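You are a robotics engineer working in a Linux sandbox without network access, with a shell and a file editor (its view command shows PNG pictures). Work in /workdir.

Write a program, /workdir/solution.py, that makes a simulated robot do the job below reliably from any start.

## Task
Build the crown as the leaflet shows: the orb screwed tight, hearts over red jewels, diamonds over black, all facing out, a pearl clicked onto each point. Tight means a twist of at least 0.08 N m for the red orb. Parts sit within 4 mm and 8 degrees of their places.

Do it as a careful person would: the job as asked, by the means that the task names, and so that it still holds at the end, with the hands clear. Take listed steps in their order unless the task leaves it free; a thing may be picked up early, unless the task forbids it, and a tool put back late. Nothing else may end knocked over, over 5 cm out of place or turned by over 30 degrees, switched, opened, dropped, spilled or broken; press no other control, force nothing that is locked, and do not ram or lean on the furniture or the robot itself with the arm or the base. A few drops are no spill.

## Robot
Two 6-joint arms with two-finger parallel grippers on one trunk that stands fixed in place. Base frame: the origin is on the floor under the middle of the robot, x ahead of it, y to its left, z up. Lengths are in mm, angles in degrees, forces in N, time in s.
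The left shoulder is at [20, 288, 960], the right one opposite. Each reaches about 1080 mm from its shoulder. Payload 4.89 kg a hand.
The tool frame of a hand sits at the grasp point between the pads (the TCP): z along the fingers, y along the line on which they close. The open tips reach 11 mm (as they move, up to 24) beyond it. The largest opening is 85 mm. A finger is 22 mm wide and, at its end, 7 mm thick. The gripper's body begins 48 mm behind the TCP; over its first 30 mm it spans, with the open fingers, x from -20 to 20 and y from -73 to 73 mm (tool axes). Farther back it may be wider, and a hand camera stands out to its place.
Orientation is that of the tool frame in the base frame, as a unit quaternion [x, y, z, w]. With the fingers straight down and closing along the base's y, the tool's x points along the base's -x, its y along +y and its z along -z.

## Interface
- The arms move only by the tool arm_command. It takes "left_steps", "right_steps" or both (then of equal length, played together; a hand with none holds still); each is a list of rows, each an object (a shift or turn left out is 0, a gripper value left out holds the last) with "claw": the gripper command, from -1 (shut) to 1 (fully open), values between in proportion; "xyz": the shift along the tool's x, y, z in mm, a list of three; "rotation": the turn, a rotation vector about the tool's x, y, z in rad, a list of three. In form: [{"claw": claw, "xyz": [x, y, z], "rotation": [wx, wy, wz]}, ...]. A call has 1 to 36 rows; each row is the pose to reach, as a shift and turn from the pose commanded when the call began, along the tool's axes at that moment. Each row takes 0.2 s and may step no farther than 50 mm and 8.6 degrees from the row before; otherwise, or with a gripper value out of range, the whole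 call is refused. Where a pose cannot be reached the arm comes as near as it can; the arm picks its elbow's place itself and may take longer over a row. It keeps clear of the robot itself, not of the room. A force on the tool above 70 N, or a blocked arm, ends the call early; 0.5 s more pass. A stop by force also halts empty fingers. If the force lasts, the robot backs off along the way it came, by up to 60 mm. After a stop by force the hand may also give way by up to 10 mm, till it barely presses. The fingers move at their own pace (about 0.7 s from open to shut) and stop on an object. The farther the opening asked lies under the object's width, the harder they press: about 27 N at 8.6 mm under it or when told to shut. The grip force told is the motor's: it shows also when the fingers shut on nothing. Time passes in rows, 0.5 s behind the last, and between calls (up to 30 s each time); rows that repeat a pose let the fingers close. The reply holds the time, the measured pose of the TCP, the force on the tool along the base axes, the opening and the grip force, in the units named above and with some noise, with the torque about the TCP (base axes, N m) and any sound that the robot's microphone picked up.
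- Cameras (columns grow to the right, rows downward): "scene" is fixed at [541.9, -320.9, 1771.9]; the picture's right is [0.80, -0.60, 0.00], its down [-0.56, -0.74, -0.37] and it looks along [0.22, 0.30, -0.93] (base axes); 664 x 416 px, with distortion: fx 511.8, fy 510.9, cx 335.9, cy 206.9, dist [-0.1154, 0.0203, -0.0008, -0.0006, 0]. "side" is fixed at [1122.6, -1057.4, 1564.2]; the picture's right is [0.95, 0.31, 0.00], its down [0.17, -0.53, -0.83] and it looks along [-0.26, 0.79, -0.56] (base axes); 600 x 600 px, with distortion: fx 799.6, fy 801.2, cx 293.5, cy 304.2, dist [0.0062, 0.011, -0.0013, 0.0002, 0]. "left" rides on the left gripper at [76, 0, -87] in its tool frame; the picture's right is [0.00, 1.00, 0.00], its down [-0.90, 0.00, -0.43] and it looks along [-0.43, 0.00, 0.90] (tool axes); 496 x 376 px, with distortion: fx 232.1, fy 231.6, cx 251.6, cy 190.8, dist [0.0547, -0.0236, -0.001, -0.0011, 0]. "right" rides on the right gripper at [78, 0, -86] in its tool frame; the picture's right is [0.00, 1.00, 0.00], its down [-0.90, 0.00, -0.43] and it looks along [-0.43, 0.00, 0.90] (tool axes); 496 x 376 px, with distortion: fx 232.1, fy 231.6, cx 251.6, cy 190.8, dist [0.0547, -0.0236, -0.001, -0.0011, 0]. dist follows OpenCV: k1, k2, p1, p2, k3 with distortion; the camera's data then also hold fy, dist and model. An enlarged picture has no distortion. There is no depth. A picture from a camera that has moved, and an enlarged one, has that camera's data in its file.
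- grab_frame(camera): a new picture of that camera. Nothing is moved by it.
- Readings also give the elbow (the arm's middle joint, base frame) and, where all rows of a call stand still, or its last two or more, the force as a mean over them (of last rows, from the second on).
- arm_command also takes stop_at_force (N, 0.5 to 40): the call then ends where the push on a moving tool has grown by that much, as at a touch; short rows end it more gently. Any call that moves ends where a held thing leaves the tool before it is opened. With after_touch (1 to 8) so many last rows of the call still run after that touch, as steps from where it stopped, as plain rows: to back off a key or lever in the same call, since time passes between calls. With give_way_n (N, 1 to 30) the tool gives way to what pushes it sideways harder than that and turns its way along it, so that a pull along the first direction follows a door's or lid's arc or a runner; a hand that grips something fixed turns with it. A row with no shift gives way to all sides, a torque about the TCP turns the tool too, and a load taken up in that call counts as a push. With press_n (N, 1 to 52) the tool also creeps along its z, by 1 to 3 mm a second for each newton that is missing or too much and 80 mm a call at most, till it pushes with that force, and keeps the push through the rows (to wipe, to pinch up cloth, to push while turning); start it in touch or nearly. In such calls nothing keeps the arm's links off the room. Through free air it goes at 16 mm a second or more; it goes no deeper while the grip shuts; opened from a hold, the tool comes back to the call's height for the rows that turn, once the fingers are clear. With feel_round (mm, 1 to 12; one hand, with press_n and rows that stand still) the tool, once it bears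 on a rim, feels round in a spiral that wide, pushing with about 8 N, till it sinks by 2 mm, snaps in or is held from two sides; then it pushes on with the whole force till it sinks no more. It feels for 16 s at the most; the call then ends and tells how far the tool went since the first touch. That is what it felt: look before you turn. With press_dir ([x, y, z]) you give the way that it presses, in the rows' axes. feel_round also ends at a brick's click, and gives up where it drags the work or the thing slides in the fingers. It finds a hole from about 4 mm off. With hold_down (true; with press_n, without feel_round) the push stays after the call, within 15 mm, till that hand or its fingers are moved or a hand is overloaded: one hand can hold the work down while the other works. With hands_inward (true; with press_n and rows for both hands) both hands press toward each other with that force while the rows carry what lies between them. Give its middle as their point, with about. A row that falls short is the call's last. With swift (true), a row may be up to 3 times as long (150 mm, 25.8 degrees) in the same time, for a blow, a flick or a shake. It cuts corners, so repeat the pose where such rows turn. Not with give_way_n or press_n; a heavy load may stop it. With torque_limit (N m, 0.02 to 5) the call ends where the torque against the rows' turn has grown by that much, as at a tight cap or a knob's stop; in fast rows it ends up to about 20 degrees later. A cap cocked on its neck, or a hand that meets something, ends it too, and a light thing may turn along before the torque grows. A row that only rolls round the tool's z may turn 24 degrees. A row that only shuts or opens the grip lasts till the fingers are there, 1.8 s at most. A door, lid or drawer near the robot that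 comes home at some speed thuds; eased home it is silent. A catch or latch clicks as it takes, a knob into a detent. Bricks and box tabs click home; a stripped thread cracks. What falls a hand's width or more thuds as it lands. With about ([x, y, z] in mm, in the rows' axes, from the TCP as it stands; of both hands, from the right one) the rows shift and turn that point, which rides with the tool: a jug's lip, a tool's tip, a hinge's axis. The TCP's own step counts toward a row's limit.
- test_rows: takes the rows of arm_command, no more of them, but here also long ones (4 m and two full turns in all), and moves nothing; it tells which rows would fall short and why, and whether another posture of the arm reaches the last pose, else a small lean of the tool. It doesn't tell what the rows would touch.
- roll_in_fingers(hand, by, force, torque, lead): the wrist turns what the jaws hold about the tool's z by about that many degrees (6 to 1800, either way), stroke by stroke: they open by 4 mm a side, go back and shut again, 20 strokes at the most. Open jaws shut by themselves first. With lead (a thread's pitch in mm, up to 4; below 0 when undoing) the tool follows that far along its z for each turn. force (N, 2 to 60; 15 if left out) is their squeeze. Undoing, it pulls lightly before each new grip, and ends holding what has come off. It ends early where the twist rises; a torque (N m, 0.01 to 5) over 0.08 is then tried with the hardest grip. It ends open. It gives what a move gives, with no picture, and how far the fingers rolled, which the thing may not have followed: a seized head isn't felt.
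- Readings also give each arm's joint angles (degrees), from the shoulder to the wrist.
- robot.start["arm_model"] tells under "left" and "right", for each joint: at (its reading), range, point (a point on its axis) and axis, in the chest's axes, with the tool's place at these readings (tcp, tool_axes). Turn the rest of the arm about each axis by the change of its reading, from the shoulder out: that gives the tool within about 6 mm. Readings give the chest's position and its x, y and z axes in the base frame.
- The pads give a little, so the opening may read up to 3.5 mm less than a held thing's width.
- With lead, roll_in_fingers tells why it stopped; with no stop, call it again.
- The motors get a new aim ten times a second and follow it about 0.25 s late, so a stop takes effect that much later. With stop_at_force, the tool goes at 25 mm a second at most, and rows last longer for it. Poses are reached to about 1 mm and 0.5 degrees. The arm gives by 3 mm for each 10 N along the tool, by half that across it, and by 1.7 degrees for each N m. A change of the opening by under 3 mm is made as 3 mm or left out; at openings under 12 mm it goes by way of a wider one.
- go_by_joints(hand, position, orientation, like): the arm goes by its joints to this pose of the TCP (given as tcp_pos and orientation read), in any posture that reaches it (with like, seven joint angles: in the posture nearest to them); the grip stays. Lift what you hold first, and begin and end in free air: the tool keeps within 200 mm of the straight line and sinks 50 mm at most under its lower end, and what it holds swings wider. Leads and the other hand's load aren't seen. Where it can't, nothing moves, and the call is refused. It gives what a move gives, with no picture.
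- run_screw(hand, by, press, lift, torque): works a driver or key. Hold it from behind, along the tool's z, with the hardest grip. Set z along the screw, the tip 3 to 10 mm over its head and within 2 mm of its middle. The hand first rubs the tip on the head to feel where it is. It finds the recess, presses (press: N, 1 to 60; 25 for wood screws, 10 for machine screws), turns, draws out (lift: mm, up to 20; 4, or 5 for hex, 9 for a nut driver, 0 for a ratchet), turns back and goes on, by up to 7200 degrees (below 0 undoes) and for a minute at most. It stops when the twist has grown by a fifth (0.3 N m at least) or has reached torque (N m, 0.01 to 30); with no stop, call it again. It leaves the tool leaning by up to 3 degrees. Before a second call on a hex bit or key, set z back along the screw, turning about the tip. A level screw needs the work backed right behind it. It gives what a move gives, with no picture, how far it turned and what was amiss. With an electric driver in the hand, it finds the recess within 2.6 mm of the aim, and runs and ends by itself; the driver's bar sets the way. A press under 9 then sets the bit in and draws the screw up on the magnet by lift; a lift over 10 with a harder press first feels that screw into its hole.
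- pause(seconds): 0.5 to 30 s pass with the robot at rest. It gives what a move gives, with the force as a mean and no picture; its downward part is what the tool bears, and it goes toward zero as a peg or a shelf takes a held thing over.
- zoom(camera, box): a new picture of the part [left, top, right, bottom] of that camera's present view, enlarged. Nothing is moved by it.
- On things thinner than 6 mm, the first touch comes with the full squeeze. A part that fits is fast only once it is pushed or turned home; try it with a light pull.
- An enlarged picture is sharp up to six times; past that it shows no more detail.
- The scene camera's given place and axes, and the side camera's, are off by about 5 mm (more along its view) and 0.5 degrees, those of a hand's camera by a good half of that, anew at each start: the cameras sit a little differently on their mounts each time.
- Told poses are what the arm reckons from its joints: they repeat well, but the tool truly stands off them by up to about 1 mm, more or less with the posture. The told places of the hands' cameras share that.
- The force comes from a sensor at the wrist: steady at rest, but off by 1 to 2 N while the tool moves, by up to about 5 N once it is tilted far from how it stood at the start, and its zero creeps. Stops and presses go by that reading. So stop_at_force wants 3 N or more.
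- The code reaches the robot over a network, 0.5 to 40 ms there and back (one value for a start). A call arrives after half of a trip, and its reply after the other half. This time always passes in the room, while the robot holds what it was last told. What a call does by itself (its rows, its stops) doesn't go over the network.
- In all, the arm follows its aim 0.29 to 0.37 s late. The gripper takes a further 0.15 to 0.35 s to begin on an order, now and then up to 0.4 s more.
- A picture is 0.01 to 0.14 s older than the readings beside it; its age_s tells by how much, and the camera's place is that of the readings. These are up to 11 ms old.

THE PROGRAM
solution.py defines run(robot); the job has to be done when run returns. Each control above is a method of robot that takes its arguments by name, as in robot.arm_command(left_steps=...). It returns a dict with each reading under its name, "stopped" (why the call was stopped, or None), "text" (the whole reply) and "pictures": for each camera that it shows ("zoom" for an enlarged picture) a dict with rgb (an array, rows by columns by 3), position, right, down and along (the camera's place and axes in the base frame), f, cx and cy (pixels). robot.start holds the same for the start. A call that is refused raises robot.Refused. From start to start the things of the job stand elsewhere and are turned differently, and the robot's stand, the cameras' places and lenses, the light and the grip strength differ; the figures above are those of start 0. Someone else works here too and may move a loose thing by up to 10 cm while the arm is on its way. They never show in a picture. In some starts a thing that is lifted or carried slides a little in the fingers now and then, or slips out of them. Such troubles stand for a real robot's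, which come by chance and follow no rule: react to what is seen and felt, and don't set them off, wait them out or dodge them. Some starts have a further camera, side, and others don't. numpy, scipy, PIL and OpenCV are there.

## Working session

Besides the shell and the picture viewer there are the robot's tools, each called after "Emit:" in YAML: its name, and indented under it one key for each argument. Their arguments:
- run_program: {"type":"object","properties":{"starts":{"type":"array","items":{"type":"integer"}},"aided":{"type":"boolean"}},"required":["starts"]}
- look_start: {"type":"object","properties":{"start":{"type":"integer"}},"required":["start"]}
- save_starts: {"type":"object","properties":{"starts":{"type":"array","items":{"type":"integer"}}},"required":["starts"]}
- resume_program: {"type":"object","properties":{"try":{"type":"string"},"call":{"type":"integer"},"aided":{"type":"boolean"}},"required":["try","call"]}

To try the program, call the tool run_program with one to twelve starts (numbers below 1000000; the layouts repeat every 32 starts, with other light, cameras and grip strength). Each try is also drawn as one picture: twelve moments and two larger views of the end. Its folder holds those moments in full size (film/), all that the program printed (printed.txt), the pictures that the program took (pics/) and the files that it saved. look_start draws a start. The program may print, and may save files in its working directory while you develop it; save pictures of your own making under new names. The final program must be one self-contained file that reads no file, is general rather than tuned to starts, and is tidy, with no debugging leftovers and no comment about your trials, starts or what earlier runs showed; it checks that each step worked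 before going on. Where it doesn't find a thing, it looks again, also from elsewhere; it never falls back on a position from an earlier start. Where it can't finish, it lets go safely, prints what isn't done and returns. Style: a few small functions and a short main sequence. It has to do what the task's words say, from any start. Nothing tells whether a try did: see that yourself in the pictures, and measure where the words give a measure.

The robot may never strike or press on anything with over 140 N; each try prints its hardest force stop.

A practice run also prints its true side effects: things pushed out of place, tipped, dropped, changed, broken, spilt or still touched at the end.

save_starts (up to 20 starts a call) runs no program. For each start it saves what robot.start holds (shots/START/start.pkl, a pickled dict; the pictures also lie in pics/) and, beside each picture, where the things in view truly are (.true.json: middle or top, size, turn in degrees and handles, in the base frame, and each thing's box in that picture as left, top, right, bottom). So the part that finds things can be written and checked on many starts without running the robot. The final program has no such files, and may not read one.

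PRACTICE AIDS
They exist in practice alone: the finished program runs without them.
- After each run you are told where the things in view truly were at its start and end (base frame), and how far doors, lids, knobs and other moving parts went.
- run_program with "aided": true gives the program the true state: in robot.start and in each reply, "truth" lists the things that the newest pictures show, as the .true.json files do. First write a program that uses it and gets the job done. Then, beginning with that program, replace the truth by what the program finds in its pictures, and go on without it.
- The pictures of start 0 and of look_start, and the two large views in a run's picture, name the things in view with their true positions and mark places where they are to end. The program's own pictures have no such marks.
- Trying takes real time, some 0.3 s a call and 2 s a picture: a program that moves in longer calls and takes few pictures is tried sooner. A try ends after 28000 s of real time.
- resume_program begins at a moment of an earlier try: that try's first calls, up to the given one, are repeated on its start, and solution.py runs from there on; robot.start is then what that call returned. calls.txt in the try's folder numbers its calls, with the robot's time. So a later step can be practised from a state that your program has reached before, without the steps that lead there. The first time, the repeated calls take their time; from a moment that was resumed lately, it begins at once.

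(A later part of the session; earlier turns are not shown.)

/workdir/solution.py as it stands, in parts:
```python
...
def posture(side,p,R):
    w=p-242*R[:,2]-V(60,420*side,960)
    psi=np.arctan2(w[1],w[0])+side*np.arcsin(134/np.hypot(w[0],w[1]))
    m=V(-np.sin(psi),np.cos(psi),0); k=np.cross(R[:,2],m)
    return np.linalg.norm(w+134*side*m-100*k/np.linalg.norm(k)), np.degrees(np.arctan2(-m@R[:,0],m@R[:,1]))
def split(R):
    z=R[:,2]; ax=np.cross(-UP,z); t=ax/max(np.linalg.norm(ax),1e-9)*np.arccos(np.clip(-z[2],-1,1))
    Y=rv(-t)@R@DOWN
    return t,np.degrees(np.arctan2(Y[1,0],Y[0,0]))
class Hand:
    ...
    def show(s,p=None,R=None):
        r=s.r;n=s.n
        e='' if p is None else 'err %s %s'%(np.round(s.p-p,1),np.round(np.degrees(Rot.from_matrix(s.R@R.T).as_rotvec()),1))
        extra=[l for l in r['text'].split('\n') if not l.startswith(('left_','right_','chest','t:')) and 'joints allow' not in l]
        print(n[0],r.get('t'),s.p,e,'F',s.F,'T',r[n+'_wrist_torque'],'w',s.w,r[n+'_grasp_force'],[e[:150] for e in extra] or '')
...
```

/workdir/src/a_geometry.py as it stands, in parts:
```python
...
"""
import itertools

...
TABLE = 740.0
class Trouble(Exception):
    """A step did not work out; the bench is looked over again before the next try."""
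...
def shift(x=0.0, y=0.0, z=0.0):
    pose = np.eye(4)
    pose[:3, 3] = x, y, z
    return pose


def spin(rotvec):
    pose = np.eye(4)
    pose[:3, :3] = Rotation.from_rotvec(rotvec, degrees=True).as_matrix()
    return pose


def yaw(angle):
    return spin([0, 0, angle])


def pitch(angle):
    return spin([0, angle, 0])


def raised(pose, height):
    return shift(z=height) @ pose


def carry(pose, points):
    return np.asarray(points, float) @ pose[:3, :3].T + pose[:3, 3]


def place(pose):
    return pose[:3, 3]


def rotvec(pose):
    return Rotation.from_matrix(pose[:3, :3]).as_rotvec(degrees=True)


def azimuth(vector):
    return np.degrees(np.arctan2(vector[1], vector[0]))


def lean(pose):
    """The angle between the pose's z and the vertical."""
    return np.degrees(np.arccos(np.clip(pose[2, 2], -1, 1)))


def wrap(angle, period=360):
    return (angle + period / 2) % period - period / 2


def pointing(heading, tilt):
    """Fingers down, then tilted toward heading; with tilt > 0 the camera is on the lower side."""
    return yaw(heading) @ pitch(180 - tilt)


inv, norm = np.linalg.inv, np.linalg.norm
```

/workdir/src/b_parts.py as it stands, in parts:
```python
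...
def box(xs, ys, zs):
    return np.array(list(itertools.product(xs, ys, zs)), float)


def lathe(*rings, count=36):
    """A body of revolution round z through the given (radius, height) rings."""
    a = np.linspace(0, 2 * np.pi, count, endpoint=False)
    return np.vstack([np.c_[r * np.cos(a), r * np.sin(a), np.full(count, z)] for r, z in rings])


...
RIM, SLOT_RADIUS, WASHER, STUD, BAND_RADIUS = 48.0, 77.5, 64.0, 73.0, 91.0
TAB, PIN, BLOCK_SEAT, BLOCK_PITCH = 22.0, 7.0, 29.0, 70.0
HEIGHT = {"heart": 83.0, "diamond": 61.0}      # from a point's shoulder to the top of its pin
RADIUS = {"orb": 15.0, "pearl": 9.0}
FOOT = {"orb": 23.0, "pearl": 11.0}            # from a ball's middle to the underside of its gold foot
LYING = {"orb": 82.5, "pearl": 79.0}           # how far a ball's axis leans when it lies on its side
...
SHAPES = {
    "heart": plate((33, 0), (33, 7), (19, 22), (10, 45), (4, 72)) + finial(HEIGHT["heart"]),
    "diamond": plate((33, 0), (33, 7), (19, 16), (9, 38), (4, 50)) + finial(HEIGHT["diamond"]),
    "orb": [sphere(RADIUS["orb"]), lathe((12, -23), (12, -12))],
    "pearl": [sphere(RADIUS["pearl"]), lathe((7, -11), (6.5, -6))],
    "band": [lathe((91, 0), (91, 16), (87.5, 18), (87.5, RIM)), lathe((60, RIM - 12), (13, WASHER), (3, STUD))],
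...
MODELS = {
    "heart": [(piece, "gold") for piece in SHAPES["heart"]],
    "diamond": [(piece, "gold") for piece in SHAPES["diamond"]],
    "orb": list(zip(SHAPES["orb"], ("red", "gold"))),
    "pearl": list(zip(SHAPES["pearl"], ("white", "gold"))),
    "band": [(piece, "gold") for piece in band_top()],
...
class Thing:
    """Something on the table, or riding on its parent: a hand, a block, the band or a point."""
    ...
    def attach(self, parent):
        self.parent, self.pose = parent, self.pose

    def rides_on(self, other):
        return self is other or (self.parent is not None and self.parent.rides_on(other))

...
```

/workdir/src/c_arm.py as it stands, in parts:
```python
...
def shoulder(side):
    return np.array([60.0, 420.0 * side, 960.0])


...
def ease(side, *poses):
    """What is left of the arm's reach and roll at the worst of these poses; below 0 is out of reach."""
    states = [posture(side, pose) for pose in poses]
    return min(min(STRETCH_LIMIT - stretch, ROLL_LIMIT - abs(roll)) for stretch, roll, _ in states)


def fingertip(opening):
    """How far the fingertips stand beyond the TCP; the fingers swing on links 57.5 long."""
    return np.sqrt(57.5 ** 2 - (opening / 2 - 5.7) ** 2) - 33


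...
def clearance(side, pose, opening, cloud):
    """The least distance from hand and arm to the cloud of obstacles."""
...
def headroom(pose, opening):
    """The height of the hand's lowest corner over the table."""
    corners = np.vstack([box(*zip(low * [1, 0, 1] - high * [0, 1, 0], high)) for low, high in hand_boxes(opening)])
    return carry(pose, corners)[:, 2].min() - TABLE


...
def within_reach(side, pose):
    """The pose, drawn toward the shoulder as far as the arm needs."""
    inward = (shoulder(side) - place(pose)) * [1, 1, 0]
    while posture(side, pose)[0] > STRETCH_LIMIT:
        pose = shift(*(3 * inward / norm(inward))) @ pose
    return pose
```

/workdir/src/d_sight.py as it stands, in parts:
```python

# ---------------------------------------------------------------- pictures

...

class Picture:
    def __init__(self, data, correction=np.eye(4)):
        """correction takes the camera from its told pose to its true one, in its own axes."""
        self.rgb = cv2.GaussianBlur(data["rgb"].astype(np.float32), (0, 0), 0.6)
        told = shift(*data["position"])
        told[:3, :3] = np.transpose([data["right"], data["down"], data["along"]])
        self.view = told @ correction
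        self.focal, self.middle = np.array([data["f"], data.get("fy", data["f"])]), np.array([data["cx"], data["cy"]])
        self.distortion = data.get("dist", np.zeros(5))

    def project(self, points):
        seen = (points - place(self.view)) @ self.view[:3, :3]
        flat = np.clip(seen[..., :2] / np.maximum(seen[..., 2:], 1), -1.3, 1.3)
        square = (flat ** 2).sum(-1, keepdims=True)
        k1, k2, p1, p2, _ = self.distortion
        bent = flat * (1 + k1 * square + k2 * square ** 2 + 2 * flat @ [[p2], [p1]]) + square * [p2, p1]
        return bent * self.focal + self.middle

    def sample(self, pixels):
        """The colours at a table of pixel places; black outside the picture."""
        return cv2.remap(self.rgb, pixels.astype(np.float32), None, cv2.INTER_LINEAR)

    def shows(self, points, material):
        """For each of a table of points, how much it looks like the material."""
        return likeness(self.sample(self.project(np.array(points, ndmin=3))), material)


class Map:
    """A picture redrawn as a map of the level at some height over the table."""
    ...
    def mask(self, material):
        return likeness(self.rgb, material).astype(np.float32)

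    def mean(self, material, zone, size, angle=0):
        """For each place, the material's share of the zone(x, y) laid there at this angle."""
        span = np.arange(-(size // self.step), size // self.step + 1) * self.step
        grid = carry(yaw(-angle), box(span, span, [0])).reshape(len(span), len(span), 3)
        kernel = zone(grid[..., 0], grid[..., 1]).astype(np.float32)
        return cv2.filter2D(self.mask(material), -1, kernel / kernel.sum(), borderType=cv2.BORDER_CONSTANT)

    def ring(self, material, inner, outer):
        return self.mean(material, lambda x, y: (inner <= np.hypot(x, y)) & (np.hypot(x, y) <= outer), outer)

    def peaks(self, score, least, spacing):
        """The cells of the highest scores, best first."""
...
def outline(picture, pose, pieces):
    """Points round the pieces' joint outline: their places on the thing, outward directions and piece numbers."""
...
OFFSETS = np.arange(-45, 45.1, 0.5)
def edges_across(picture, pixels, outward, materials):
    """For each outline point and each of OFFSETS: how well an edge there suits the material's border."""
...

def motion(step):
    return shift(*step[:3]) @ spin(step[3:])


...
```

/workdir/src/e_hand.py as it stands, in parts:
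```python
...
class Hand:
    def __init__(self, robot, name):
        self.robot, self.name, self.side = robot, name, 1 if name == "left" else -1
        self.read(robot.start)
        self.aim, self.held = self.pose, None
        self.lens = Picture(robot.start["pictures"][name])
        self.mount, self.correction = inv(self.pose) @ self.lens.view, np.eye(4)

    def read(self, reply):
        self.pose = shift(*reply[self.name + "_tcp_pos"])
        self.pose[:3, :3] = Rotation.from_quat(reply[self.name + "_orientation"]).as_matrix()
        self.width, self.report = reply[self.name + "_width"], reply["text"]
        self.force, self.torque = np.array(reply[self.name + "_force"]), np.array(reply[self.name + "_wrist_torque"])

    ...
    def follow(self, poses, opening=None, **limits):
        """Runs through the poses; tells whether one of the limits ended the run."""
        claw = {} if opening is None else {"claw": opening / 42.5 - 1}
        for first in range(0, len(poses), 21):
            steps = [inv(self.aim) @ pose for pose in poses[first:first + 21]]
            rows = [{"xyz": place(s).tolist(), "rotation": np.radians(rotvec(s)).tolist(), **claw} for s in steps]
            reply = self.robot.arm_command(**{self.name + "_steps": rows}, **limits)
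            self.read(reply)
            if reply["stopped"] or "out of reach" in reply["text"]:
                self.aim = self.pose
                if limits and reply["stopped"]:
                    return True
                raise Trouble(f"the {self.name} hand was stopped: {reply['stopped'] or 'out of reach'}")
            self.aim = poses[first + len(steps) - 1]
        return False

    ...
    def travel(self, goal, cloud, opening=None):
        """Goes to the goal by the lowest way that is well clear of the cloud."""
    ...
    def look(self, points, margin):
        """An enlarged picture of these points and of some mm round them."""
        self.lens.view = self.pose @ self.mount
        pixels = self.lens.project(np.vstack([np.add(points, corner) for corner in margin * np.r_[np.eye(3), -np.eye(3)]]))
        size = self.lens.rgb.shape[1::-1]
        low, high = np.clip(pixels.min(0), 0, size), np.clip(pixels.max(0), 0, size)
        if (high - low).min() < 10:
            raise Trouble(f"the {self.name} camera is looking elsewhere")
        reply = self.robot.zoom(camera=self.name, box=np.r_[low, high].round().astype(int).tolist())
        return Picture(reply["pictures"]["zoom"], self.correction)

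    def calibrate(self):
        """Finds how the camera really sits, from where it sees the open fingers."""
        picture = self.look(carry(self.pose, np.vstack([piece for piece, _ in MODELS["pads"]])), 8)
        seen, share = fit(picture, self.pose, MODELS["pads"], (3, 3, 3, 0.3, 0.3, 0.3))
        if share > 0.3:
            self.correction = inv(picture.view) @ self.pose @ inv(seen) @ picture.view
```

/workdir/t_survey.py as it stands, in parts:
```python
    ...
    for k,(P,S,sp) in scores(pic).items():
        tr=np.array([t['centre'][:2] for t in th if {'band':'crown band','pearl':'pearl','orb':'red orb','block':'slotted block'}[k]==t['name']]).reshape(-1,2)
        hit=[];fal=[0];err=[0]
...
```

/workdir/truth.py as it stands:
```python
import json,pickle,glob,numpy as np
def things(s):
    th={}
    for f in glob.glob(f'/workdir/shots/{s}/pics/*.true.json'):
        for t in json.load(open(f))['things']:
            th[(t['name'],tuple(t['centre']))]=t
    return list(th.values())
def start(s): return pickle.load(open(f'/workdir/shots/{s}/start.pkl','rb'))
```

```bash
cd /workdir && python3 - <<'E'
s=open('src/d_sight.py').read()
a=s.index('class Picture:'); b=s.index('        self.focal,')
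s=s[:a]+'''class Picture:
    def __init__(self, data):
        self.rgb = cv2.GaussianBlur(data["rgb"].astype(np.float32), (0, 0), 0.6)
        self.view = shift(*data["position"])
        self.view[:3, :3] = np.transpose([data["right"], data["down"], data["along"]])
'''+s[b:]
a=s.index('def motion(step):')
s=s[:a]+'''def settle(picture, model, moved, step):
    """Draws the outline of the model at the pose moved(step) onto the edges near it."""
    pieces, materials = zip(*model)
    for blurs in ((14, 10, 7, 5), (5, 3.5, 2.5, 1.8), (1.8, 1.4, 1.1, 1.0)):
        points, outward, numbers = outline(picture, moved(step), pieces)
        if len(points) < 20:
            return 0.0, step
        pixels = picture.project(carry(moved(step), points))
        slopes = np.array([((picture.project(carry(moved(step + nudge), points)) - pixels) * outward).sum(1)
                           for nudge in 0.01 * np.eye(6)]).T / 0.01
        edges, change = edges_across(picture, pixels, outward, np.array(materials)[numbers]), np.zeros(6)
        for blur in np.repeat(blurs, 5):
            pull = edges * np.exp(-0.5 * ((OFFSETS - (slopes @ change)[:, None]) / blur) ** 2)
            weight = 0.3 / blur ** 2 / (pull.sum(1) + 0.3)
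            change = np.linalg.solve((slopes.T * (weight * pull.sum(1))) @ slopes + np.eye(6),
                                     slopes.T @ (weight * (pull @ OFFSETS)) - step)
        step = step + change
    return pull.max(1).mean(), step


def fit(picture, pose, model, spread, pivot=(0, 0, 0), tries=8):
    """The pose near the given one that best lays the model's outline on edges, and the share that lies on them.

    spread tells how unsure the given pose is: along its axes, and about them through the pivot.
    """
    def moved(step):
        return pose @ shift(*(pivot + step[:3] * spread[:3])) @ spin(step[3:] * spread[3:]) @ inv(shift(*pivot))

    starts = np.r_[np.zeros((1, 6)), np.random.default_rng(0).normal(size=(tries - 1, 6))]
    share, step = max((settle(picture, model, moved, start) for start in starts),
                      key=lambda result: result[0] - 0.002 * result[1] @ result[1])
    return moved(step), share
'''
open('src/d_sight.py','w').write(s)
s=open('src/e_hand.py').read()
s=s.replace("self.mount, self.correction = inv(self.pose) @ self.lens.view, np.eye(4)","self.mount = inv(self.pose) @ self.lens.view")
s=s.replace('''        reply = self.robot.zoom(camera=self.name, box=np.r_[low, high].round().astype(int).tolist())
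        return Picture(reply["pictures"]["zoom"], self.correction)
''','''        reply = self.robot.zoom(camera=self.name, box=np.r_[low, high].round().astype(int).tolist())
        picture = Picture(reply["pictures"]["zoom"])
        picture.view = self.lens.view
        return picture
''')
s=s.replace('''(3, 3, 3, 0.3, 0.3, 0.3))
        if share > 0.3:
            self.correction = inv(picture.view) @ self.pose @ inv(seen) @ picture.view
''','''(3, 3, 3, 0.3, 0.3, 0.3), tries=20)
        if share > 0.3:
            self.mount = inv(seen) @ picture.view
''')
open('src/e_hand.py','w').write(s)
E
cat > src/f_find.py <<'E'


# ---------------------------------------------------------------- finding things

def spot_things(picture):
    """The band, the blocks and the loose balls, roughly, from a picture of the table."""
    def off_block(x, y):
        return np.maximum(abs(x) - 105, abs(y) - 36)

    things, level = [], Map(picture, RIM)
    for cell in level.peaks(level.ring("red", 16, 50) * level.ring("gold", 72, 90), 0.05, 2000):
        things.append(Thing("band", shift(*level.points[cell][:2], TABLE)))
    for kind, material, height in (("orb", "red", RADIUS["orb"]), ("pearl", "white", FOOT["pearl"])):
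        level, size = Map(picture, height), RADIUS[kind]
        score = level.ring(material, 0, 0.7 * size) - 2 * level.ring(material, size + 4, size + 9)
        score *= np.minimum(2 * level.ring("cloth", size + 3, size + 13), 1)
        things += [Thing(kind, shift(*level.points[cell])) for cell in level.peaks(score, 0.5, 2 * size)]
    level, angles = Map(picture, 10, step=3.0), range(0, 180, 4)
    scores = np.array([level.mean("wood", lambda x, y: off_block(x, y) < 0, 130, angle)
                       * level.mean("cloth", lambda x, y: abs(off_block(x, y) - 8) < 6, 130, angle) for angle in angles])
    for cell in level.peaks(scores.max(0), 0.58, 90)[:2]:
        things.append(Thing("block", shift(*level.points[cell][:2], TABLE) @ yaw(angles[scores.argmax(0)[cell]])))
    return things


def spot_clutter(picture, things):
    """A cloud over whatever else stands on the table, and the places where the cloth lies open."""
    level = Map(picture, 0, step=4.0)
    cloth = cv2.morphologyEx((level.mask("cloth") > 0.3).astype(np.uint8), cv2.MORPH_OPEN, np.ones((3, 3)))
    table = cv2.fillConvexPoly(np.zeros_like(cloth), cv2.convexHull(cv2.findNonZero(cloth)), 1)
    known = np.zeros(picture.rgb.shape[:2], np.uint8)
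    for thing in things:
        hull = cv2.convexHull(picture.project(thing.cloud()).round().astype(np.int32))
        cv2.polylines(cv2.fillConvexPoly(known, hull, 1), [hull], True, 1, 10)
    known = cv2.remap(known, picture.project(level.points).astype(np.float32), None, cv2.INTER_NEAREST)
    other = cv2.morphologyEx((1 - cloth) * (1 - known), cv2.MORPH_OPEN, np.ones((3, 3)))
    heights = np.minimum(25 + 2 * level.step * cv2.distanceTransform(other, cv2.DIST_L2, 3), 265)
    inside = (other * cv2.erode(table, np.ones((5, 5))))[::2, ::2] > 0
    room = level.step * cv2.distanceTransform(cloth, cv2.DIST_L2, 3)
    return (level.points + heights[..., None] * [0, 0, 1])[::2, ::2][inside], level.points[::5, ::5][room[::5, ::5] > 50]


def settle_on(picture, thing, spread, least, pivot=(0, 0, 0), tries=8):
    """Corrects the thing's pose from the picture, or raises Trouble if it is not there."""
    pose, share = fit(picture, thing.pose, MODELS[thing.kind], spread, pivot, tries)
    if share < least:
        thing.seen = False
        raise Trouble(f"the {thing.kind} is not where it was expected")
    thing.pose = pose


def find_band(hand, band, spread):
    picture = hand.look(carry(band.pose, lathe((88, RIM), (88, 25))), 5 + 2 * spread)
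    level = shift(*place(band.pose)[:2], TABLE) @ yaw(azimuth(band.pose[:3, 0]))
    band.pose = level
    settle_on(picture, band, (spread, spread, 1.5, 0.2, 0.2, 0.5), 0.15, (0, 0, RIM), tries=2 + spread)
    frame = np.vstack([box([72.5], np.linspace(-10, 10, 5), [RIM]), box([75, 78, 81], [-10.7, 10.7], [RIM])])
    turns = np.arange(-30, 30)
    points = np.array([np.vstack([carry(band.pose @ yaw(turn + a), frame) for a in range(0, 360, 60)]) for turn in turns])
    bright = (picture.shows(points, "gold") * picture.sample(picture.project(points)).max(-1)).mean(1)
    band.pose = band.pose @ yaw(turns[bright.argmax()])
    settle_on(picture, band, (1, 1, 1.5, 0.2, 0.2, 1.5), 0.2, (0, 0, RIM), tries=2)
    return picture


def read_jewels(picture, band):
    """Turns the band's frame so that its x points at a red jewel."""
    votes = 0
    for index in range(6):
        jewel = slot_pose(band.pose, index) @ shift(12, 0, -14)
        sight = carry(inv(jewel), place(picture.view))
        if sight[0] > 0.15 * norm(sight):
            votes += (-1) ** index * (2 * picture.shows(carry(jewel, box([0], [-2, 0, 2], [-2, 0, 2])), "red").mean() - 1)
    if abs(votes) < 0.4:
        raise Trouble("the jewels cannot be told apart")
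    band.pose = band.pose @ yaw(0 if votes > 0 else 60)


def read_block(picture, block):
    """The points that stand in the block, told by their emblems or, from behind, by their heights."""
    points = []
    for x in (-BLOCK_PITCH, 0, BLOCK_PITCH):
        seat = block.pose @ shift(x, 0, BLOCK_SEAT)
        seat = seat @ yaw(0 if carry(inv(seat), place(picture.view))[0] > 0 else 180)
        emblem = carry(seat, box([3], [-3, 0, 3], [12, 15, 18]))
        if picture.shows(carry(seat, box([2], [-24, -20, 20, 24], [3, 6])), "gold").mean() < 0.5:
            continue
        if picture.shows(emblem, "gold").mean() < 0.5:
            points.append(Thing("heart" if picture.shows(emblem, "red").mean() > 0.5 else "diamond", seat, block))
        else:
            kind = max(HEIGHT, key=lambda k: fit(picture, seat, MODELS[k], (1, 1, 1, 1, 1, 1), tries=1)[1])
            points.append(Thing(kind, seat @ yaw(180), block))
    return points


def find_ball(hand, ball):
    """Corrects the pose of a loose ball, which may stand on its foot or lie on its side."""
    kind, picture = ball.kind, hand.look(place(ball.pose), 42)
    size, material = RADIUS[kind], MODELS[kind][0][1]
    level = Map(picture, place(ball.pose)[2] - TABLE, place(ball.pose)[:2], (45, 45), 1.0)
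    for cell in level.peaks(level.ring(material, 0, size) - level.ring(material, size + 3, size + 8), 0.4, 200):
        ball.pose = shift(*level.points[cell])
    middle = place(fit(picture, shift(*place(ball.pose)), MODELS[kind][:1], (3, 3, 4, 1, 1, 1), tries=3)[0])
    sight = (middle - place(picture.view)) / norm(middle - place(picture.view))

    def gold_on_foot(attitude):
        foot = carry(attitude, lathe(*[(0.75 * FOOT_RADIUS[kind], -z * FOOT[kind]) for z in (0.7, 0.8, 0.9)]))
        foot = foot[norm(np.cross(foot, sight), axis=1) > size + 0.5]
        return (picture.shows(middle + foot, "gold") - 0.5).sum() if len(foot) else 0

    attitude = max([np.eye(4)] + [yaw(a) @ pitch(LYING[kind]) for a in range(0, 360, 10)], key=gold_on_foot)
    upright = lean(attitude) < 1
    ball.pose = shift(*(middle + sight * (TABLE + (FOOT[kind] if upright else size) - middle[2]) / sight[2])) @ attitude
    settle_on(picture, ball, (2, 2, 1, 0.1, 0.1, 0.1) if upright else (1, 2, 2, 8, 1, 0.1), 0.3, tries=3)


def find_point(hand, point):
    """Corrects the pose of a point that stands in a block or in the band."""
    picture = hand.look(carry(point.pose, np.vstack(SHAPES[point.kind])), 10)
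    settle_on(picture, point, (2, 2, 1, 1.5, 1.5, 2), 0.25)


def find_pin(hand, point):
    top = (0, 0, HEIGHT[point.kind] - PIN)
    settle_on(hand.look(carry(point.pose, top), 20), point, (1.5, 1.5, 0.7, 1, 1, 1.5), 0.2, top)


def find_held(hand):
    """Corrects the pose of what the hand holds, which may have slid in the fingers."""
    thing = hand.held
    picture = hand.look(carry(thing.pose, np.vstack(SHAPES[thing.kind])), 8)
    if thing.kind in HEIGHT:
        settle_on(picture, thing, (0.7, 3, 3, 5, 0.7, 0.7), 0.25, (0, 0, 25), tries=12)
    else:
        settle_on(picture, thing, (2, 2, 2, 6, 6, 0.1), 0.25)
E
sed -i 's/^LYING = /FOOT_RADIUS = {"orb": 12.0, "pearl": 7.0}\nLYING = /' src/b_parts.py
cat > src/g_bench.py <<'E'


class Bench:
    """The two hands, and what is known of the things on the table."""

    def __init__(self, robot):
        self.robot, self.hands = robot, [Hand(robot, "left"), Hand(robot, "right")]
        self.things, self.band, self.tight = [], None, False
        self.clutter, self.open_places, self.scene_error = np.zeros((1, 3)), np.zeros((0, 3)), np.zeros(3)

    def mounted(self, *kinds):
        return [thing for thing in self.things if thing.kind in kinds and thing.rides_on(self.band)]

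    def spare(self, *kinds):
        return [thing for thing in self.things if thing.kind in kinds and not thing.rides_on(self.band)]

    def obstacles(self, without=None):
        return np.vstack([self.clutter] + [thing.cloud() for thing in self.things
                                           if thing is not without and thing.parent not in self.hands])

    def go(self, hand, goal, opening=None):
        """Sends one hand to the goal, with the other out of its way."""
        self.hands[self.hands[0] is hand].park(self.obstacles())
        hand.travel(goal, self.obstacles(), opening)

    def park(self):
        for hand in self.hands:
            hand.park(self.obstacles())

    def note(self, picture):
        """Takes in the things that a picture of the table shows; returns them."""
        found = []
        for thing in spot_things(picture):
            if thing.kind in RADIUS and any(norm(np.subtract(*picture.project(np.array([place(thing.pose), place(other.pose)])))) < 8
                                            for other in self.things if other.kind == thing.kind and other.parent):
                continue
            gaps = {other: norm(place(other.pose) - place(thing.pose))
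                    for other in self.things if other.kind == thing.kind and not other.parent and other not in found}
            known = min(gaps, key=gaps.get, default=None)
            if known is None or gaps[known] > (12 if thing.kind in RADIUS else 150):
                self.things.append(thing)
                known = thing
            elif gaps[known] > 10:
                turn = wrap(azimuth(thing.pose[:3, 0]) - azimuth(known.pose[:3, 0]), 180) * (thing.kind == "block")
                known.pose, known.seen = shift(*(place(thing.pose) - place(known.pose))) @ known.pose @ yaw(turn), False
            found.append(known)
        return found

    def survey(self):
        """Looks over the table with the arms out of the way, then closely at a band or block that is new or has moved."""
        self.park()
        picture = Picture(self.robot.grab_frame(camera="scene")["pictures"]["scene"])
        picture.view = shift(*self.scene_error) @ picture.view
        found = self.note(picture)
        self.things = [thing for thing in self.things if thing in found or thing.parent or thing.kind not in RADIUS]
        self.clutter, self.open_places = spot_clutter(picture, self.things)
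        if self.band is None:
            self.meet_band()
        if not self.band.seen:
            self.inspect_band()
        for block in self.spare("block"):
            if not block.seen:
                self.inspect_block(block)

    def meet_band(self):
        """The first close look at the band also shows by how much the scene camera is off."""
        if not self.spare("band"):
            self.search("band")
        band = self.spare("band")[0]
        rough = place(band.pose)
        self.inspect_band(band)
        self.band, self.scene_error = band, (place(band.pose) - rough) * [1, 1, 0]
        self.clutter, self.open_places = self.clutter + self.scene_error, self.open_places + self.scene_error
        for thing in self.spare("block", "orb", "pearl"):
            thing.pose = shift(*self.scene_error) @ thing.pose

    def search(self, kind):
        """Looks for a thing that the scene camera does not show, with the hands' cameras."""
        for hand, y, tilt in itertools.product(self.hands, (50, 380), (0, -25)):
            self.go(hand, within_reach(hand.side, shift(700, y * hand.side, 1060) @ pointing(0, tilt)), None if hand.held else 85)
            self.note(Picture(self.robot.grab_frame(camera=hand.name)["pictures"][hand.name]))
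            if self.spare(kind):
                return
        raise Trouble(f"no {kind} is to be seen")

    def view(self, target, headings, slant):
        """Brings an empty hand's camera to look at the target, at some slant from the vertical."""
        cloud, options = self.obstacles(), []
        for hand, heading, extra in itertools.product(self.hands, headings, (0, 10)):
            tool = pointing(heading, slant + extra - 20)
            eye = target - 250 * pointing(heading, slant + extra)[:3, 2]
            tool = shift(*(eye - place(tool @ hand.mount))) @ tool
            if not hand.held and clearance(hand.side, tool, 85, cloud) > 20:
                options.append((min(ease(hand.side, tool), 100) - extra - 0.02 * norm(target - shoulder(hand.side)), hand, tool))
        if not options:
            raise Trouble("there is no room to look from")
        _, hand, tool = max(options, key=lambda option: option[0])
        self.go(hand, within_reach(hand.side, tool), 85)
        return hand

    def inspect_band(self, band=None):
        band = band or self.band
        hand = self.view(carry(band.pose, [0, 0, RIM]), range(-45, 46, 15), 48)
        read_jewels(find_band(hand, band, 10), band)
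        band.seen = True

    def inspect_block(self, block):
        heading = wrap(azimuth(block.pose[:3, 0]), 180)
        hand = self.view(carry(block.pose, [0, 0, 30]), (heading, heading + 180), 28)
        picture = hand.look(carry(block.pose, box([-105, 105], [-36, 36], [0, 70])), 12)
        settle_on(picture, block, (5, 5, 1, 0.2, 0.2, 3), 0.2)
        self.things = [thing for thing in self.things if thing.parent is not block] + read_block(picture, block)
        block.seen = True
E
cat > src/h_plan.py <<'E'


# ---------------------------------------------------------------- choosing grips

OPENING = {"heart": 18.0, "diamond": 18.0, "orb": 46.0, "pearl": 32.0}
ENTRY = {"heart": TAB, "diamond": TAB, "orb": STUD - WASHER, "pearl": PIN}  # how deep a part goes into or onto its seat
BACK = shift(z=-40)

Move = collections.namedtuple("Move", "value hand thing grip seat")


def point_grips(point):
    """The plate is pinched from aslant, beside the collar, with the camera above looking down along it."""
    for face, tilt in itertools.product((90, -90), (30, 40, 50) if point.kind == "heart" else (20, 25, 15)):
        sin, cos = np.sin(np.radians(tilt)), np.cos(np.radians(tilt))
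        height = 29 if point.kind == "heart" else 8 + 11 * sin
        aside = max(0, (21 - (HEIGHT[point.kind] - 9 - height) * sin) / cos)
        tool = yaw(face) @ shift(aside, 0, height) @ pointing(0, -tilt) @ shift(z=-fingertip(4))
        yield abs(tilt - (30 if point.kind == "heart" else 20)) / 100, point.pose @ tool


def ball_grips(ball):
    """A ball is pinched square to its axis, best with the camera on the side of its foot."""
    size = RADIUS[ball.kind]
    for heading, tilt in itertools.product(range(0, 360, 15), (15, 30, 40, 0, -15, -30, -45, -55)):
        tool = shift(*place(ball.pose)) @ pointing(heading, tilt) @ shift(z=3 + size / 3 - fingertip(2 * size))
        x, y, z = ball.pose[:3, 2] @ tool[:3, :3]
        lift, hold = max(0, 1.5 - headroom(tool, 2 * size)), np.degrees(np.arctan2(-x, -z))
        if abs(y) < 0.3 and lift < 4:
            yield abs(hold - 15) / 150 + 0.3 * (hold < -1) + abs(y), raised(tool, lift)


def rating(hand, tool, opening, cloud):
    """How much room the hand has to come to this pose and to leave it: 1 is plenty, below 0 too little."""
    room = min((ease(hand.side, tool, tool @ BACK, raised(tool, 35)) - 1) / 12, (lean(tool) - 123) / 2, 1)
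    for pose in (tool, tool @ BACK):
        if room > 0:
            room = min(room, (clearance(hand.side, pose, opening, cloud) - 2) / 8)
    return room


def free_seats(bench, kind):
    """The places on the crown that still want a part of this kind; a ball may sit there at any turn."""
    band = bench.band
    if kind in HEIGHT:
        seats = [Thing(kind, slot_pose(band.pose, index), band) for index in range(kind == "diamond", 6, 2)]
    elif kind == "orb":
        seats = [Thing(kind, band.pose @ shift(z=WASHER + FOOT[kind]), band)]
    else:
        seats = [Thing(kind, point.pose @ shift(z=HEIGHT[point.kind] - PIN + FOOT[kind]), point)
                 for point in bench.mounted("diamond") + bench.mounted("heart")]
    seats = [seat for seat in seats if all(norm(place(seat.pose) - place(part.pose)) > 20 for part in bench.mounted(kind))]
    return [Thing(kind, seat.pose @ yaw(turn), seat.parent) for seat in seats
            for turn in (range(0, 360, 20) if kind in RADIUS else [0])]


def best_seat(hand, grip, seats, cloud):
    """The seat that leaves a hand with this grip most room, and its rating."""
    best = (0, None)
    for seat in sorted(seats, key=lambda seat: -ease(hand.side, seat.pose @ grip)):
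        if best[0] < 1:
            best = max(best, (rating(hand, seat.pose @ grip, OPENING[seat.kind], cloud), seat), key=lambda pair: pair[0])
    return best


def best_move(bench, things, seats):
    """The best way to take one of the things to one of the seats, or None."""
    picks, best = [], None
    for thing in things:
        cloud = bench.obstacles(thing)
        if thing.parent in bench.hands:
            picks.append((1, 0, thing.parent, thing, inv(thing.local), cloud))
            continue
        for hand, (cost, tool) in itertools.product(bench.hands, (point_grips if thing.kind in HEIGHT else ball_grips)(thing)):
            cost += 0.001 * norm(place(tool) - shoulder(hand.side)) + 0.001 * abs(posture(hand.side, tool)[1])
            picks.append((rating(hand, tool, OPENING[thing.kind], cloud), cost, hand, thing, inv(thing.pose) @ tool, cloud))
    for room, cost, hand, thing, grip, cloud in sorted(picks, key=lambda pick: pick[1] - pick[0]):
        if room > 0 and (best is None or room - cost > best.value + 0.1):
            seat_room, seat = best_seat(hand, grip, seats, cloud)
            if seat and (best is None or min(room, seat_room) - cost > best.value):
                best = Move(min(room, seat_room) - cost, hand, thing, grip, seat)
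    return best


def arc(tool, middle, turn):
    """Rows that take the tool clockwise round the vertical through the middle."""
    return [shift(*middle) @ yaw(-angle) @ inv(shift(*middle)) @ tool for angle in np.linspace(0, turn, int(turn / 8) + 2)]


def orb_grip(bench, turn):
    """An empty hand and its grip, in the orb's frame, from which it can turn the mounted orb that far; or None."""
    orb, options = bench.mounted("orb")[0], []
    middle, cloud = place(orb.pose), bench.obstacles(orb)
    for hand, tilt, heading in itertools.product(bench.hands, (0, 12, 24, 36), range(0, 360, 10)):
        tool = shift(*middle) @ pointing(heading, tilt) @ shift(z=-15)
        way = arc(tool, middle, turn)[::3] + arc(tool, middle, turn)[-1:]
        room = 0 if hand.held else min(ease(hand.side, *way) / 12, 1)
        if room > 0 and posture(hand.side, tool)[1] - turn > -ROLL_LIMIT:
            room = min(room, rating(hand, tool, 42, cloud), rating(hand, way[-1], 42, bench.clutter))
            if room > 0:
                options.append((room - tilt / 100, hand, inv(shift(*middle)) @ tool))
    return max(options, key=lambda option: option[0])[1:] if options else None
E
cat > src/i_steps.py <<'E'


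# ---------------------------------------------------------------- the steps

def check_hold(bench, hand):
    thing = hand.held
    if hand.width < 2:
        hand.held = None
        bench.things.remove(thing)
        raise Trouble(f"the {thing.kind} is not in the fingers")


def take(bench, move):
    """Picks the thing up, unless a close look shows it standing otherwise than the move supposed."""
    hand, thing, expected = move.hand, move.thing, move.thing.pose
    bench.go(hand, thing.pose @ move.grip @ BACK, OPENING[thing.kind])
    (find_point if thing.kind in HEIGHT else find_ball)(hand, thing)
    if norm(place(thing.pose) - place(expected)) > 8 or lean(inv(expected) @ thing.pose) > 10:
        return False
    tool = thing.pose @ move.grip if thing.kind in HEIGHT else shift(*(place(thing.pose) - place(expected))) @ expected @ move.grip
    hand.move(tool @ shift(z=-28))
    hand.move(tool, step=10)
    hand.grip(0)
    hand.held = thing
    thing.attach(hand)
    check_hold(bench, hand)
    hand.move(raised(tool, 35), step=12)
    check_hold(bench, hand)
    return True


def release(hand, parent):
    thing, hand.held = hand.held, None
    thing.attach(parent)
    hand.grip(OPENING[thing.kind])
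    hand.move(hand.aim @ BACK, step=15)


def lay_down(bench, hand, seat):
    bench.go(hand, raised(seat.pose @ inv(hand.held.local), 30))
    hand.move(seat.pose @ inv(hand.held.local), step=6, stop_at_force=5)
    release(hand, None)


def rearrange(bench, ball, seats):
    """Moves a ball that cannot go onto the crown from where it lies to a place from which it can."""
    near = sorted(bench.open_places, key=lambda spot: norm(spot[:2] - place(ball.pose)[:2]) + 2 * spot[0])
    resting = shift(z=RADIUS[ball.kind]) @ pitch(LYING[ball.kind]) if lean(ball.pose) > 45 else shift(z=FOOT[ball.kind])
    for spot in near[:40:4]:
        ghosts = [Thing(ball.kind, shift(*spot) @ yaw(turn) @ resting) for turn in range(0, 360, 45)]
        moves = [move for move in (best_move(bench, [ghost], seats) for ghost in ghosts) if move]
        for onward in sorted(moves, key=lambda move: -move.value):
            move = best_move(bench, [ball], [Thing(ball.kind, onward.thing.pose @ yaw(a)) for a in range(0, 360, 15)])
            if move:
                if move.hand.held or take(bench, move):
                    lay_down(bench, move.hand, move.seat)
                return True
    return False


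def grip_orb(bench, hand, grip):
    """Puts the open fingers round the mounted orb; returns the tool's pose and the orb's middle."""
    orb = bench.mounted("orb")[0]
    bench.go(hand, shift(*place(orb.pose)) @ grip @ BACK, 42)
    find_band(hand, bench.band, 3)
    hand.move(shift(*place(orb.pose)) @ grip, step=12)
    return hand.aim, place(orb.pose)


def turn_crown(bench, parts):
    """Turns the crown by its orb, the way that tightens it, till one of the parts can be put on."""
    band, start, options = bench.band, bench.band.pose, []
    for turn in range(15, 120, 15):
        band.pose = start @ yaw(-turn)
        move = best_move(bench, parts, free_seats(bench, parts[0].kind))
        band.pose = start
        if move and (hold := orb_grip(bench, turn)):
            options.append((move.value - turn / 500, turn, hold))
    if not options:
        return False
    _, turn, (hand, grip) = max(options, key=lambda option: option[0])
    tool, middle = grip_orb(bench, hand, grip)
    hand.grip(0)
    band.seen = False
    hand.follow(arc(tool, middle, turn))
    band.pose = band.pose @ yaw(-turn)
    hand.grip(42)
    hand.move(hand.aim @ BACK)
    bench.inspect_band()
    return True


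def screw_orb(bench):
    """Turns the orb down, pressing the band onto the table meanwhile, till it resists well over 0.08 N m."""
    holds = ((turn, orb_grip(bench, turn)) for turn in (300, 240, 180, 130, 90, 60))
    turn, (hand, grip) = next(((turn, hold) for turn, hold in holds if hold), (0, (None, None)))
    if hand is None:
        raise Trouble("the orb cannot be reached for turning")
    tool, middle = grip_orb(bench, hand, grip)
    bench.band.seen, stiff = False, False
    for _ in range(2000 // turn):
        hand.grip(0)
        if abs(hand.width - 29) > 3:
            break
        if stiff:
            idle = hand.torque[2]
            for angle in range(4, 50, 4):
                hand.follow([raised(arc(tool, middle, angle)[-1], -5)] * 2)
                bench.tight = hand.torque[2] - idle > 0.2
                if bench.tight:
                    break
            stiff = False
        else:
            stiff = hand.follow([raised(pose, -3) for pose in arc(tool, middle, turn)], torque_limit=0.2)
        hand.grip(42)
        if bench.tight:
            break
        hand.move(tool)
    hand.move(raised(hand.aim, 5) @ BACK, step=15)
    if not bench.tight:
        raise Trouble("the orb does not get tight")


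def line_up(bench, hand, seat):
    """Holds the part over its seat, by what the hand's camera shows of both; returns the tool's pose at the seat."""
    thing = hand.held
    aside = shift(25 if thing.kind in HEIGHT else 0)
    for _ in range(3):
        before = seat.pose @ inv(thing.local)
        bench.go(hand, within_reach(hand.side, raised(seat.pose @ aside @ inv(thing.local), ENTRY[thing.kind] + 14)))
        check_hold(bench, hand)
        find_band(hand, bench.band, 2)
        if thing.kind == "pearl":
            find_pin(hand, seat.parent)
        find_held(hand)
        tool = seat.pose @ inv(thing.local)
        if norm(place(tool) - place(before)) < 6 and norm(rotvec(inv(before) @ tool)) < 6:
            break
    hand.move(raised(tool, ENTRY[thing.kind] + 4), step=20)
    return tool


def press_pearl(hand, tool):
    """Pushes the pearl down till it clicks."""
    idle = hand.force[2]
    for depth in range(4, 23, 3):
        hand.follow([raised(tool, -depth)] * 2)
        if "snap" in hand.report or hand.force[2] - idle > 30:
            break
    clicked = "snap" in hand.report
    hand.move(raised(tool, -1), step=6)
    return clicked


def put_on(bench, hand, seat):
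    """Lowers the held part into or onto its seat, and lets go once it is home."""
    thing = hand.held
    for _ in range(4):
        tool = line_up(bench, hand, seat)
        hand.move(raised(tool, -1), step=3, stop_at_force=5)
        short = (place(hand.pose) - place(tool))[2]
        if short < ENTRY[thing.kind] - 4 and (thing.kind != "pearl" or press_pearl(hand, tool)) and short < 6:
            release(hand, seat.parent)
            thing.pose = seat.pose
            if thing.kind in HEIGHT:
                find_point(hand, thing)
            return
        hand.move(raised(tool, ENTRY[thing.kind] + 8), step=8)
    raise Trouble(f"the {thing.kind} does not go home")


def add_part(bench, kind):
    """Fetches a part of this kind and puts it on the crown."""
    for _ in range(8):
        if not bench.spare(kind):
            bench.search(kind)
        parts = [hand.held for hand in bench.hands if hand.held] or bench.spare(kind)
        seats = free_seats(bench, kind)
        move = best_move(bench, parts, seats)
        if move and move.hand.held:
            return put_on(bench, move.hand, move.seat)
        if move:
            take(bench, move)
        elif not (bench.tight and turn_crown(bench, parts) or kind in RADIUS and rearrange(bench, parts[0], seats)):
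            break
    raise Trouble(f"no {kind} can be brought to the crown")


def jobs_left(bench):
    """What remains to be done, in the leaflet's order."""
    def missing(kind, count):
        return [kind] * (count - len(bench.mounted(kind)))

    return (missing("orb", 1) + ["screw"] * (not bench.tight)
            + missing("heart", 3) + missing("diamond", 3) + missing("pearl", 6))


def run(robot):
    bench, troubles = Bench(robot), 0
    bench.park()
    for hand in bench.hands:
        hand.calibrate()
    while jobs_left(bench) and troubles < 6:
        try:
            bench.survey()
            job = jobs_left(bench)[0]
            screw_orb(bench) if job == "screw" else add_part(bench, job)
        except Trouble as trouble:
            troubles += 1
            print("Trouble:", trouble)
    bench.park()
    print("Not done:", jobs_left(bench))
E
sed -i 's/^import itertools/import collections\nimport itertools/' src/a_geometry.py
cat > harness.py <<'E'


# ======== DEV HARNESS
import pickle, time, traceback, base64, zlib
np.set_printoptions(linewidth=220, suppress=True, precision=1)
DEV = dict(n=0, calls=0, t=0.0, truth=[], last={}, pic=None)
NAMES = {'band': 'crown band', 'pearl': 'pearl', 'orb': 'red orb', 'block': 'slotted block', 'heart': 'tall heart point', 'diamond': 'short diamond point'}
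MID = {'band': 36.5, 'block': 13.5, 'heart': 30.5, 'diamond': 19.5, 'orb': -4, 'pearl': -1}
def log(*a): print('[%d %.0f]' % (DEV['calls'], DEV['t']), *a, flush=True)
class Spy:
    def __init__(s, robot): s._r = robot; s.start = robot.start; s.Refused = robot.Refused
    def __getattr__(s, name):
        def call(**kw):
            r = getattr(s._r, name)(**kw); DEV['calls'] += 1; DEV['t'] = r.get('t', DEV['t'])
            if r.get('pictures'):
                DEV['truth'] = r.get('truth') or []; DEV['pic'] = list(r['pictures'].values())[0]
                if kw.get('camera') == 'scene':
                    pickle.dump((DEV['pic'], DEV['truth']), open('scene%03d.pkl' % DEV['calls'], 'wb'))
                    now = [t for t in DEV['truth']]
                    if DEV['last']:
                        log('  changed:', [(t['name'][-11:], [int(v) for v in t['centre']], int(t['yaw']), t['tilt']) for t in now if not any(o['name'] == t['name'] and norm(np.subtract(o['centre'], t['centre'])) < 4 and abs(wrap(o['yaw'] - t['yaw'])) < 8 for o in DEV['last'])])
                    DEV['last'] = now
            extra = [l for l in r['text'].split('\n') if l.startswith(('heard', 'stopped')) or 'out of reach' in l]
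            if extra: log('  !', [e[:130] for e in extra])
            return r
        return call
def versus(kind, pose):
    if kind not in NAMES: return ''
    c = carry(pose, [0, 0, MID[kind]]); T = [t for t in DEV['truth'] if t['name'] == NAMES[kind]]
    if not T: return 'no truth'
    t = min(T, key=lambda t: norm(t['centre'] - c)); a = azimuth(pose[:3, 0])
    dy = {'band': wrap(a - t['yaw'] - 30, 120), 'block': wrap(a - t['yaw'] + 90, 180), 'heart': wrap(a - t['yaw'] + 90), 'diamond': wrap(a - t['yaw'] + 90)}.get(kind, 0)
    return 'err %s dyaw %.1f lean %.1f/%d' % (c - t['centre'], dy, lean(pose), t['tilt'])
_fit = fit
def fit(picture, pose, model, spread, pivot=(0, 0, 0), tries=8):
    t0 = time.process_time(); out, share = _fit(picture, pose, model, spread, pivot, tries)
    kind = next((k for k, m in MODELS.items() if m is model), 'part'); DEV['n'] += 1
    stack = [f.name for f in traceback.extract_stack()[:-1] if f.name.startswith(('find_', 'inspect_', 'calib', 'read_'))]
    d = inv(pose @ shift(*pivot)) @ out @ shift(*pivot)
    name = 'fit%03d_%s_%s' % (DEV['n'], stack[-1] if stack else '', kind)
    pickle.dump(dict(data=DEV['pic'], view=picture.view, pose=pose, out=out, kind=kind, spread=spread, pivot=pivot, tries=tries, truth=DEV['truth'], share=share), open(name + '.pkl', 'wb'))
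    log('   ', name, 'q %.2f' % share, 'd', place(d), rotvec(d), versus(kind, out), '%.1fs' % (time.process_time() - t0))
    return out, share
def traced(name, show=lambda *a, **k: '', after=lambda r, *a, **k: None):
    f = globals()[name]
    def g(*a, **k):
        log(name, show(*a, **k)); t0 = time.process_time(); r = f(*a, **k); x = after(r, *a, **k)
        if x is not None: log('  ->', x, '%.1fs' % (time.process_time() - t0))
        return r
    globals()[name] = g
def tellmove(m):
    if not m: return 'none'
    P, Q = m.thing.pose @ m.grip, m.seat.pose @ m.grip
    return '%.2f %s %s at %s tilt %.0f roll %.0f -> %s tilt %.0f roll %.0f' % (m.value, m.hand.name, m.thing.kind, place(m.thing.pose), 180 - lean(P), posture(m.hand.side, P)[1], place(m.seat.pose), 180 - lean(Q), posture(m.hand.side, Q)[1])
traced('take', lambda b, m: tellmove(m), lambda r, b, m: (r, m.hand.width))
traced('put_on', lambda b, h, s: '%s %s' % (s.kind, place(s.pose)))
for _n in ('turn_crown', 'screw_orb', 'rearrange', 'lay_down'): traced(_n)
traced('read_block', after=lambda r, *a: [(t.kind, round(azimuth(t.pose[:3, 0]))) for t in r])
_follow = Hand.follow
def follow(self, poses, opening=None, **limits):
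    r = _follow(self, poses, opening, **limits)
    if limits or len(poses) == 2 and poses[0] is poses[1]:
        log('    touch' if limits else '    step', r, 'off', place(self.pose) - place(poses[-1]), 'F', self.force, 'Tz', self.torque[2], 'w', self.width)
    return r
Hand.follow = follow
_survey = Bench.survey
def snapshot(self):
    r = self.robot; self.robot = None
    for h in self.hands: h.robot = None; h.lens.rgb = np.zeros(h.lens.rgb.shape, np.uint8)
    state = dict(bench={k: v for k, v in vars(self).items() if k not in ('hands', 'things', 'band')}, band=self.things.index(self.band) if self.band else None,
                 hands=[{k: v for k, v in vars(h).items() if k not in ('held', 'lens')} for h in self.hands], lens=[vars(h.lens) for h in self.hands],
                 things=[{**vars(t), 'parent': None if t.parent is None else (self.things + self.hands).index(t.parent)} for t in self.things])
    self.robot = r
    for h in self.hands: h.robot = r
    return zlib.compress(pickle.dumps(state))
def restore(robot, blob):
    s = pickle.loads(zlib.decompress(blob)); b = Bench.__new__(Bench); vars(b).update(s['bench']); b.robot = robot
    b.hands = [Hand.__new__(Hand) for _ in range(2)]; b.things = [Thing.__new__(Thing) for _ in s['things']]
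    for h, v, l in zip(b.hands, s['hands'], s['lens']):
        vars(h).update(v); h.robot = robot; h.held = None; h.lens = Picture.__new__(Picture); vars(h.lens).update(l)
    for t, v in zip(b.things, s['things']):
        vars(t).update(v); t.parent = None if v['parent'] is None else (b.things + b.hands)[v['parent']]
        if t.parent in b.hands: t.parent.held = t
    b.band = None if s['band'] is None else b.things[s['band']]
    return b
def survey(self):
    open('state%03d.bin' % DEV['calls'], 'wb').write(snapshot(self))
    log('== survey; left:', ' '.join(j[0] for j in jobs_left(self)))
    _survey(self)
    log('  spare', [(t.kind[0], *place(t.pose)[:2].astype(int).tolist()) for t in self.spare('orb', 'pearl')], len(self.clutter))
Bench.survey = survey
_run = run
def run(robot):
    global Bench
    robot = Spy(robot)
    if RESUME:
        DEV['calls'] = RESUME[0]; b = restore(robot, base64.b64decode(RESUME[1])); Bench = lambda r: b
        Hand.calibrate = lambda s: None
    _run(robot)
    robot.grab_frame(camera='scene')
E
cat > build.py <<'E'
import sys,glob,base64
src=''.join(open(f).read() for f in sorted(glob.glob('/workdir/src/[a-z]_*.py')))
if sys.argv[1:2]!=['final']:
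    res=None
    if len(sys.argv)>2: res=(int(sys.argv[2]),base64.b64encode(open(glob.glob('/workdir/runs/%s*/state%03d.bin'%(sys.argv[1],int(sys.argv[2])))[0],'rb').read()).decode())
    src+=open('/workdir/harness.py').read()+'RESUME = %r\n'%(res,)
open('/workdir/solution.py','w').write(src); compile(src,'s','exec'); print(len(src.split('\n')),'lines')
E
python3 build.py
cat > t6.py <<'E'
from dev import *
import truth as T
for s in range(32):
    S=T.start(s); pic=Picture(S['pictures']['scene']); t0=time.time(); F=spot_things(pic)
    cl,sp=spot_clutter(pic,F)
    print(s,collections.Counter(t.kind for t in F).most_common(),len(cl),len(sp),round(time.time()-t0,1),end=' ; ' if s%2==0 else '\n')
E
python3 t6.py
```

```text
1182 lines
0 [('pearl', 9), ('block', 2), ('band', 1), ('orb', 1)] 3070 442 1.4 ; 1 [('pearl', 9), ('block', 2), ('band', 1), ('orb', 1)] 5560 332 1.4
2 [('pearl', 8), ('block', 2), ('band', 1), ('orb', 1)] 3831 490 1.3 ; 3 [('pearl', 7), ('block', 2), ('band', 1), ('orb', 1)] 5455 399 1.3
4 [('pearl', 8), ('block', 2), ('band', 1), ('orb', 1)] 3054 216 1.3 ; 5 [('pearl', 8), ('block', 2), ('band', 1), ('orb', 1)] 4388 354 1.3
6 [('pearl', 7), ('block', 2), ('band', 1), ('orb', 1)] 5010 485 1.3 ; 7 [('pearl', 7), ('block', 2), ('band', 1)] 3482 356 1.4
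8 [('pearl', 9), ('block', 2), ('band', 1), ('orb', 1)] 4175 404 1.3 ; 9 [('pearl', 6), ('block', 2), ('band', 1), ('orb', 1)] 5790 389 1.3
10 [('pearl', 7), ('block', 2), ('band', 1), ('orb', 1)] 3732 454 1.3 ; 11 [('pearl', 8), ('block', 2), ('band', 1), ('orb', 1)] 2121 384 1.3
12 [('pearl', 7), ('block', 2), ('band', 1), ('orb', 1)] 4467 473 1.4 ; 13 [('pearl', 8), ('block', 2), ('band', 1), ('orb', 1)] 5567 394 1.3
14 [('pearl', 7), ('block', 2), ('band', 1), ('orb', 1)] 5838 410 1.3 ; 15 [('pearl', 8), ('block', 2), ('band', 1), ('orb', 1)] 5963 428 1.3
16 [('pearl', 9), ('orb', 2), ('block', 2), ('band', 1)] 5009 435 1.3 ; 17 [('pearl', 7), ('block', 2), ('band', 1), ('orb', 1)] 3623 374 1.4
18 [('pearl', 9), ('block', 2), ('band', 1), ('orb', 1)] 5004 437 1.3 ; 19 [('pearl', 10), ('block', 2), ('band', 1), ('orb', 1)] 5306 401 1.3
20 [('pearl', 6), ('block', 2), ('band', 1), ('orb', 1)] 5664 471 1.3 ; 21 [('pearl', 9), ('block', 2), ('band', 1), ('orb', 1)] 3731 477 1.4
22 [('pearl', 9), ('block', 2), ('band', 1), ('orb', 1)] 5796 483 1.4 ; 23 [('pearl', 7), ('block', 2), ('band', 1), ('orb', 1)] 2771 459 1.4
24 [('pearl', 10), ('block', 2), ('band', 1), ('orb', 1)] 4980 387 1.4 ; 25 [('pearl', 8), ('block', 2), ('band', 1), ('orb', 1)] 6806 417 1.4
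26 [('pearl', 11), ('block', 2), ('band', 1), ('orb', 1)] 6584 491 1.4 ; 27 [('pearl', 8), ('block', 2), ('band', 1), ('orb', 1)] 4240 343 1.3
28 [('pearl', 10), ('block', 2), ('band', 1), ('orb', 1)] 3465 404 1.4 ; 29 [('pearl', 8), ('block', 2), ('band', 1), ('orb', 1)] 4677 349 1.4
30 [('pearl', 9), ('block', 2), ('band', 1), ('orb', 1)] 7218 407 1.3 ; 31 [('pearl', 7), ('block', 2), ('band', 1), ('orb', 1)] 8147 476 1.3
```

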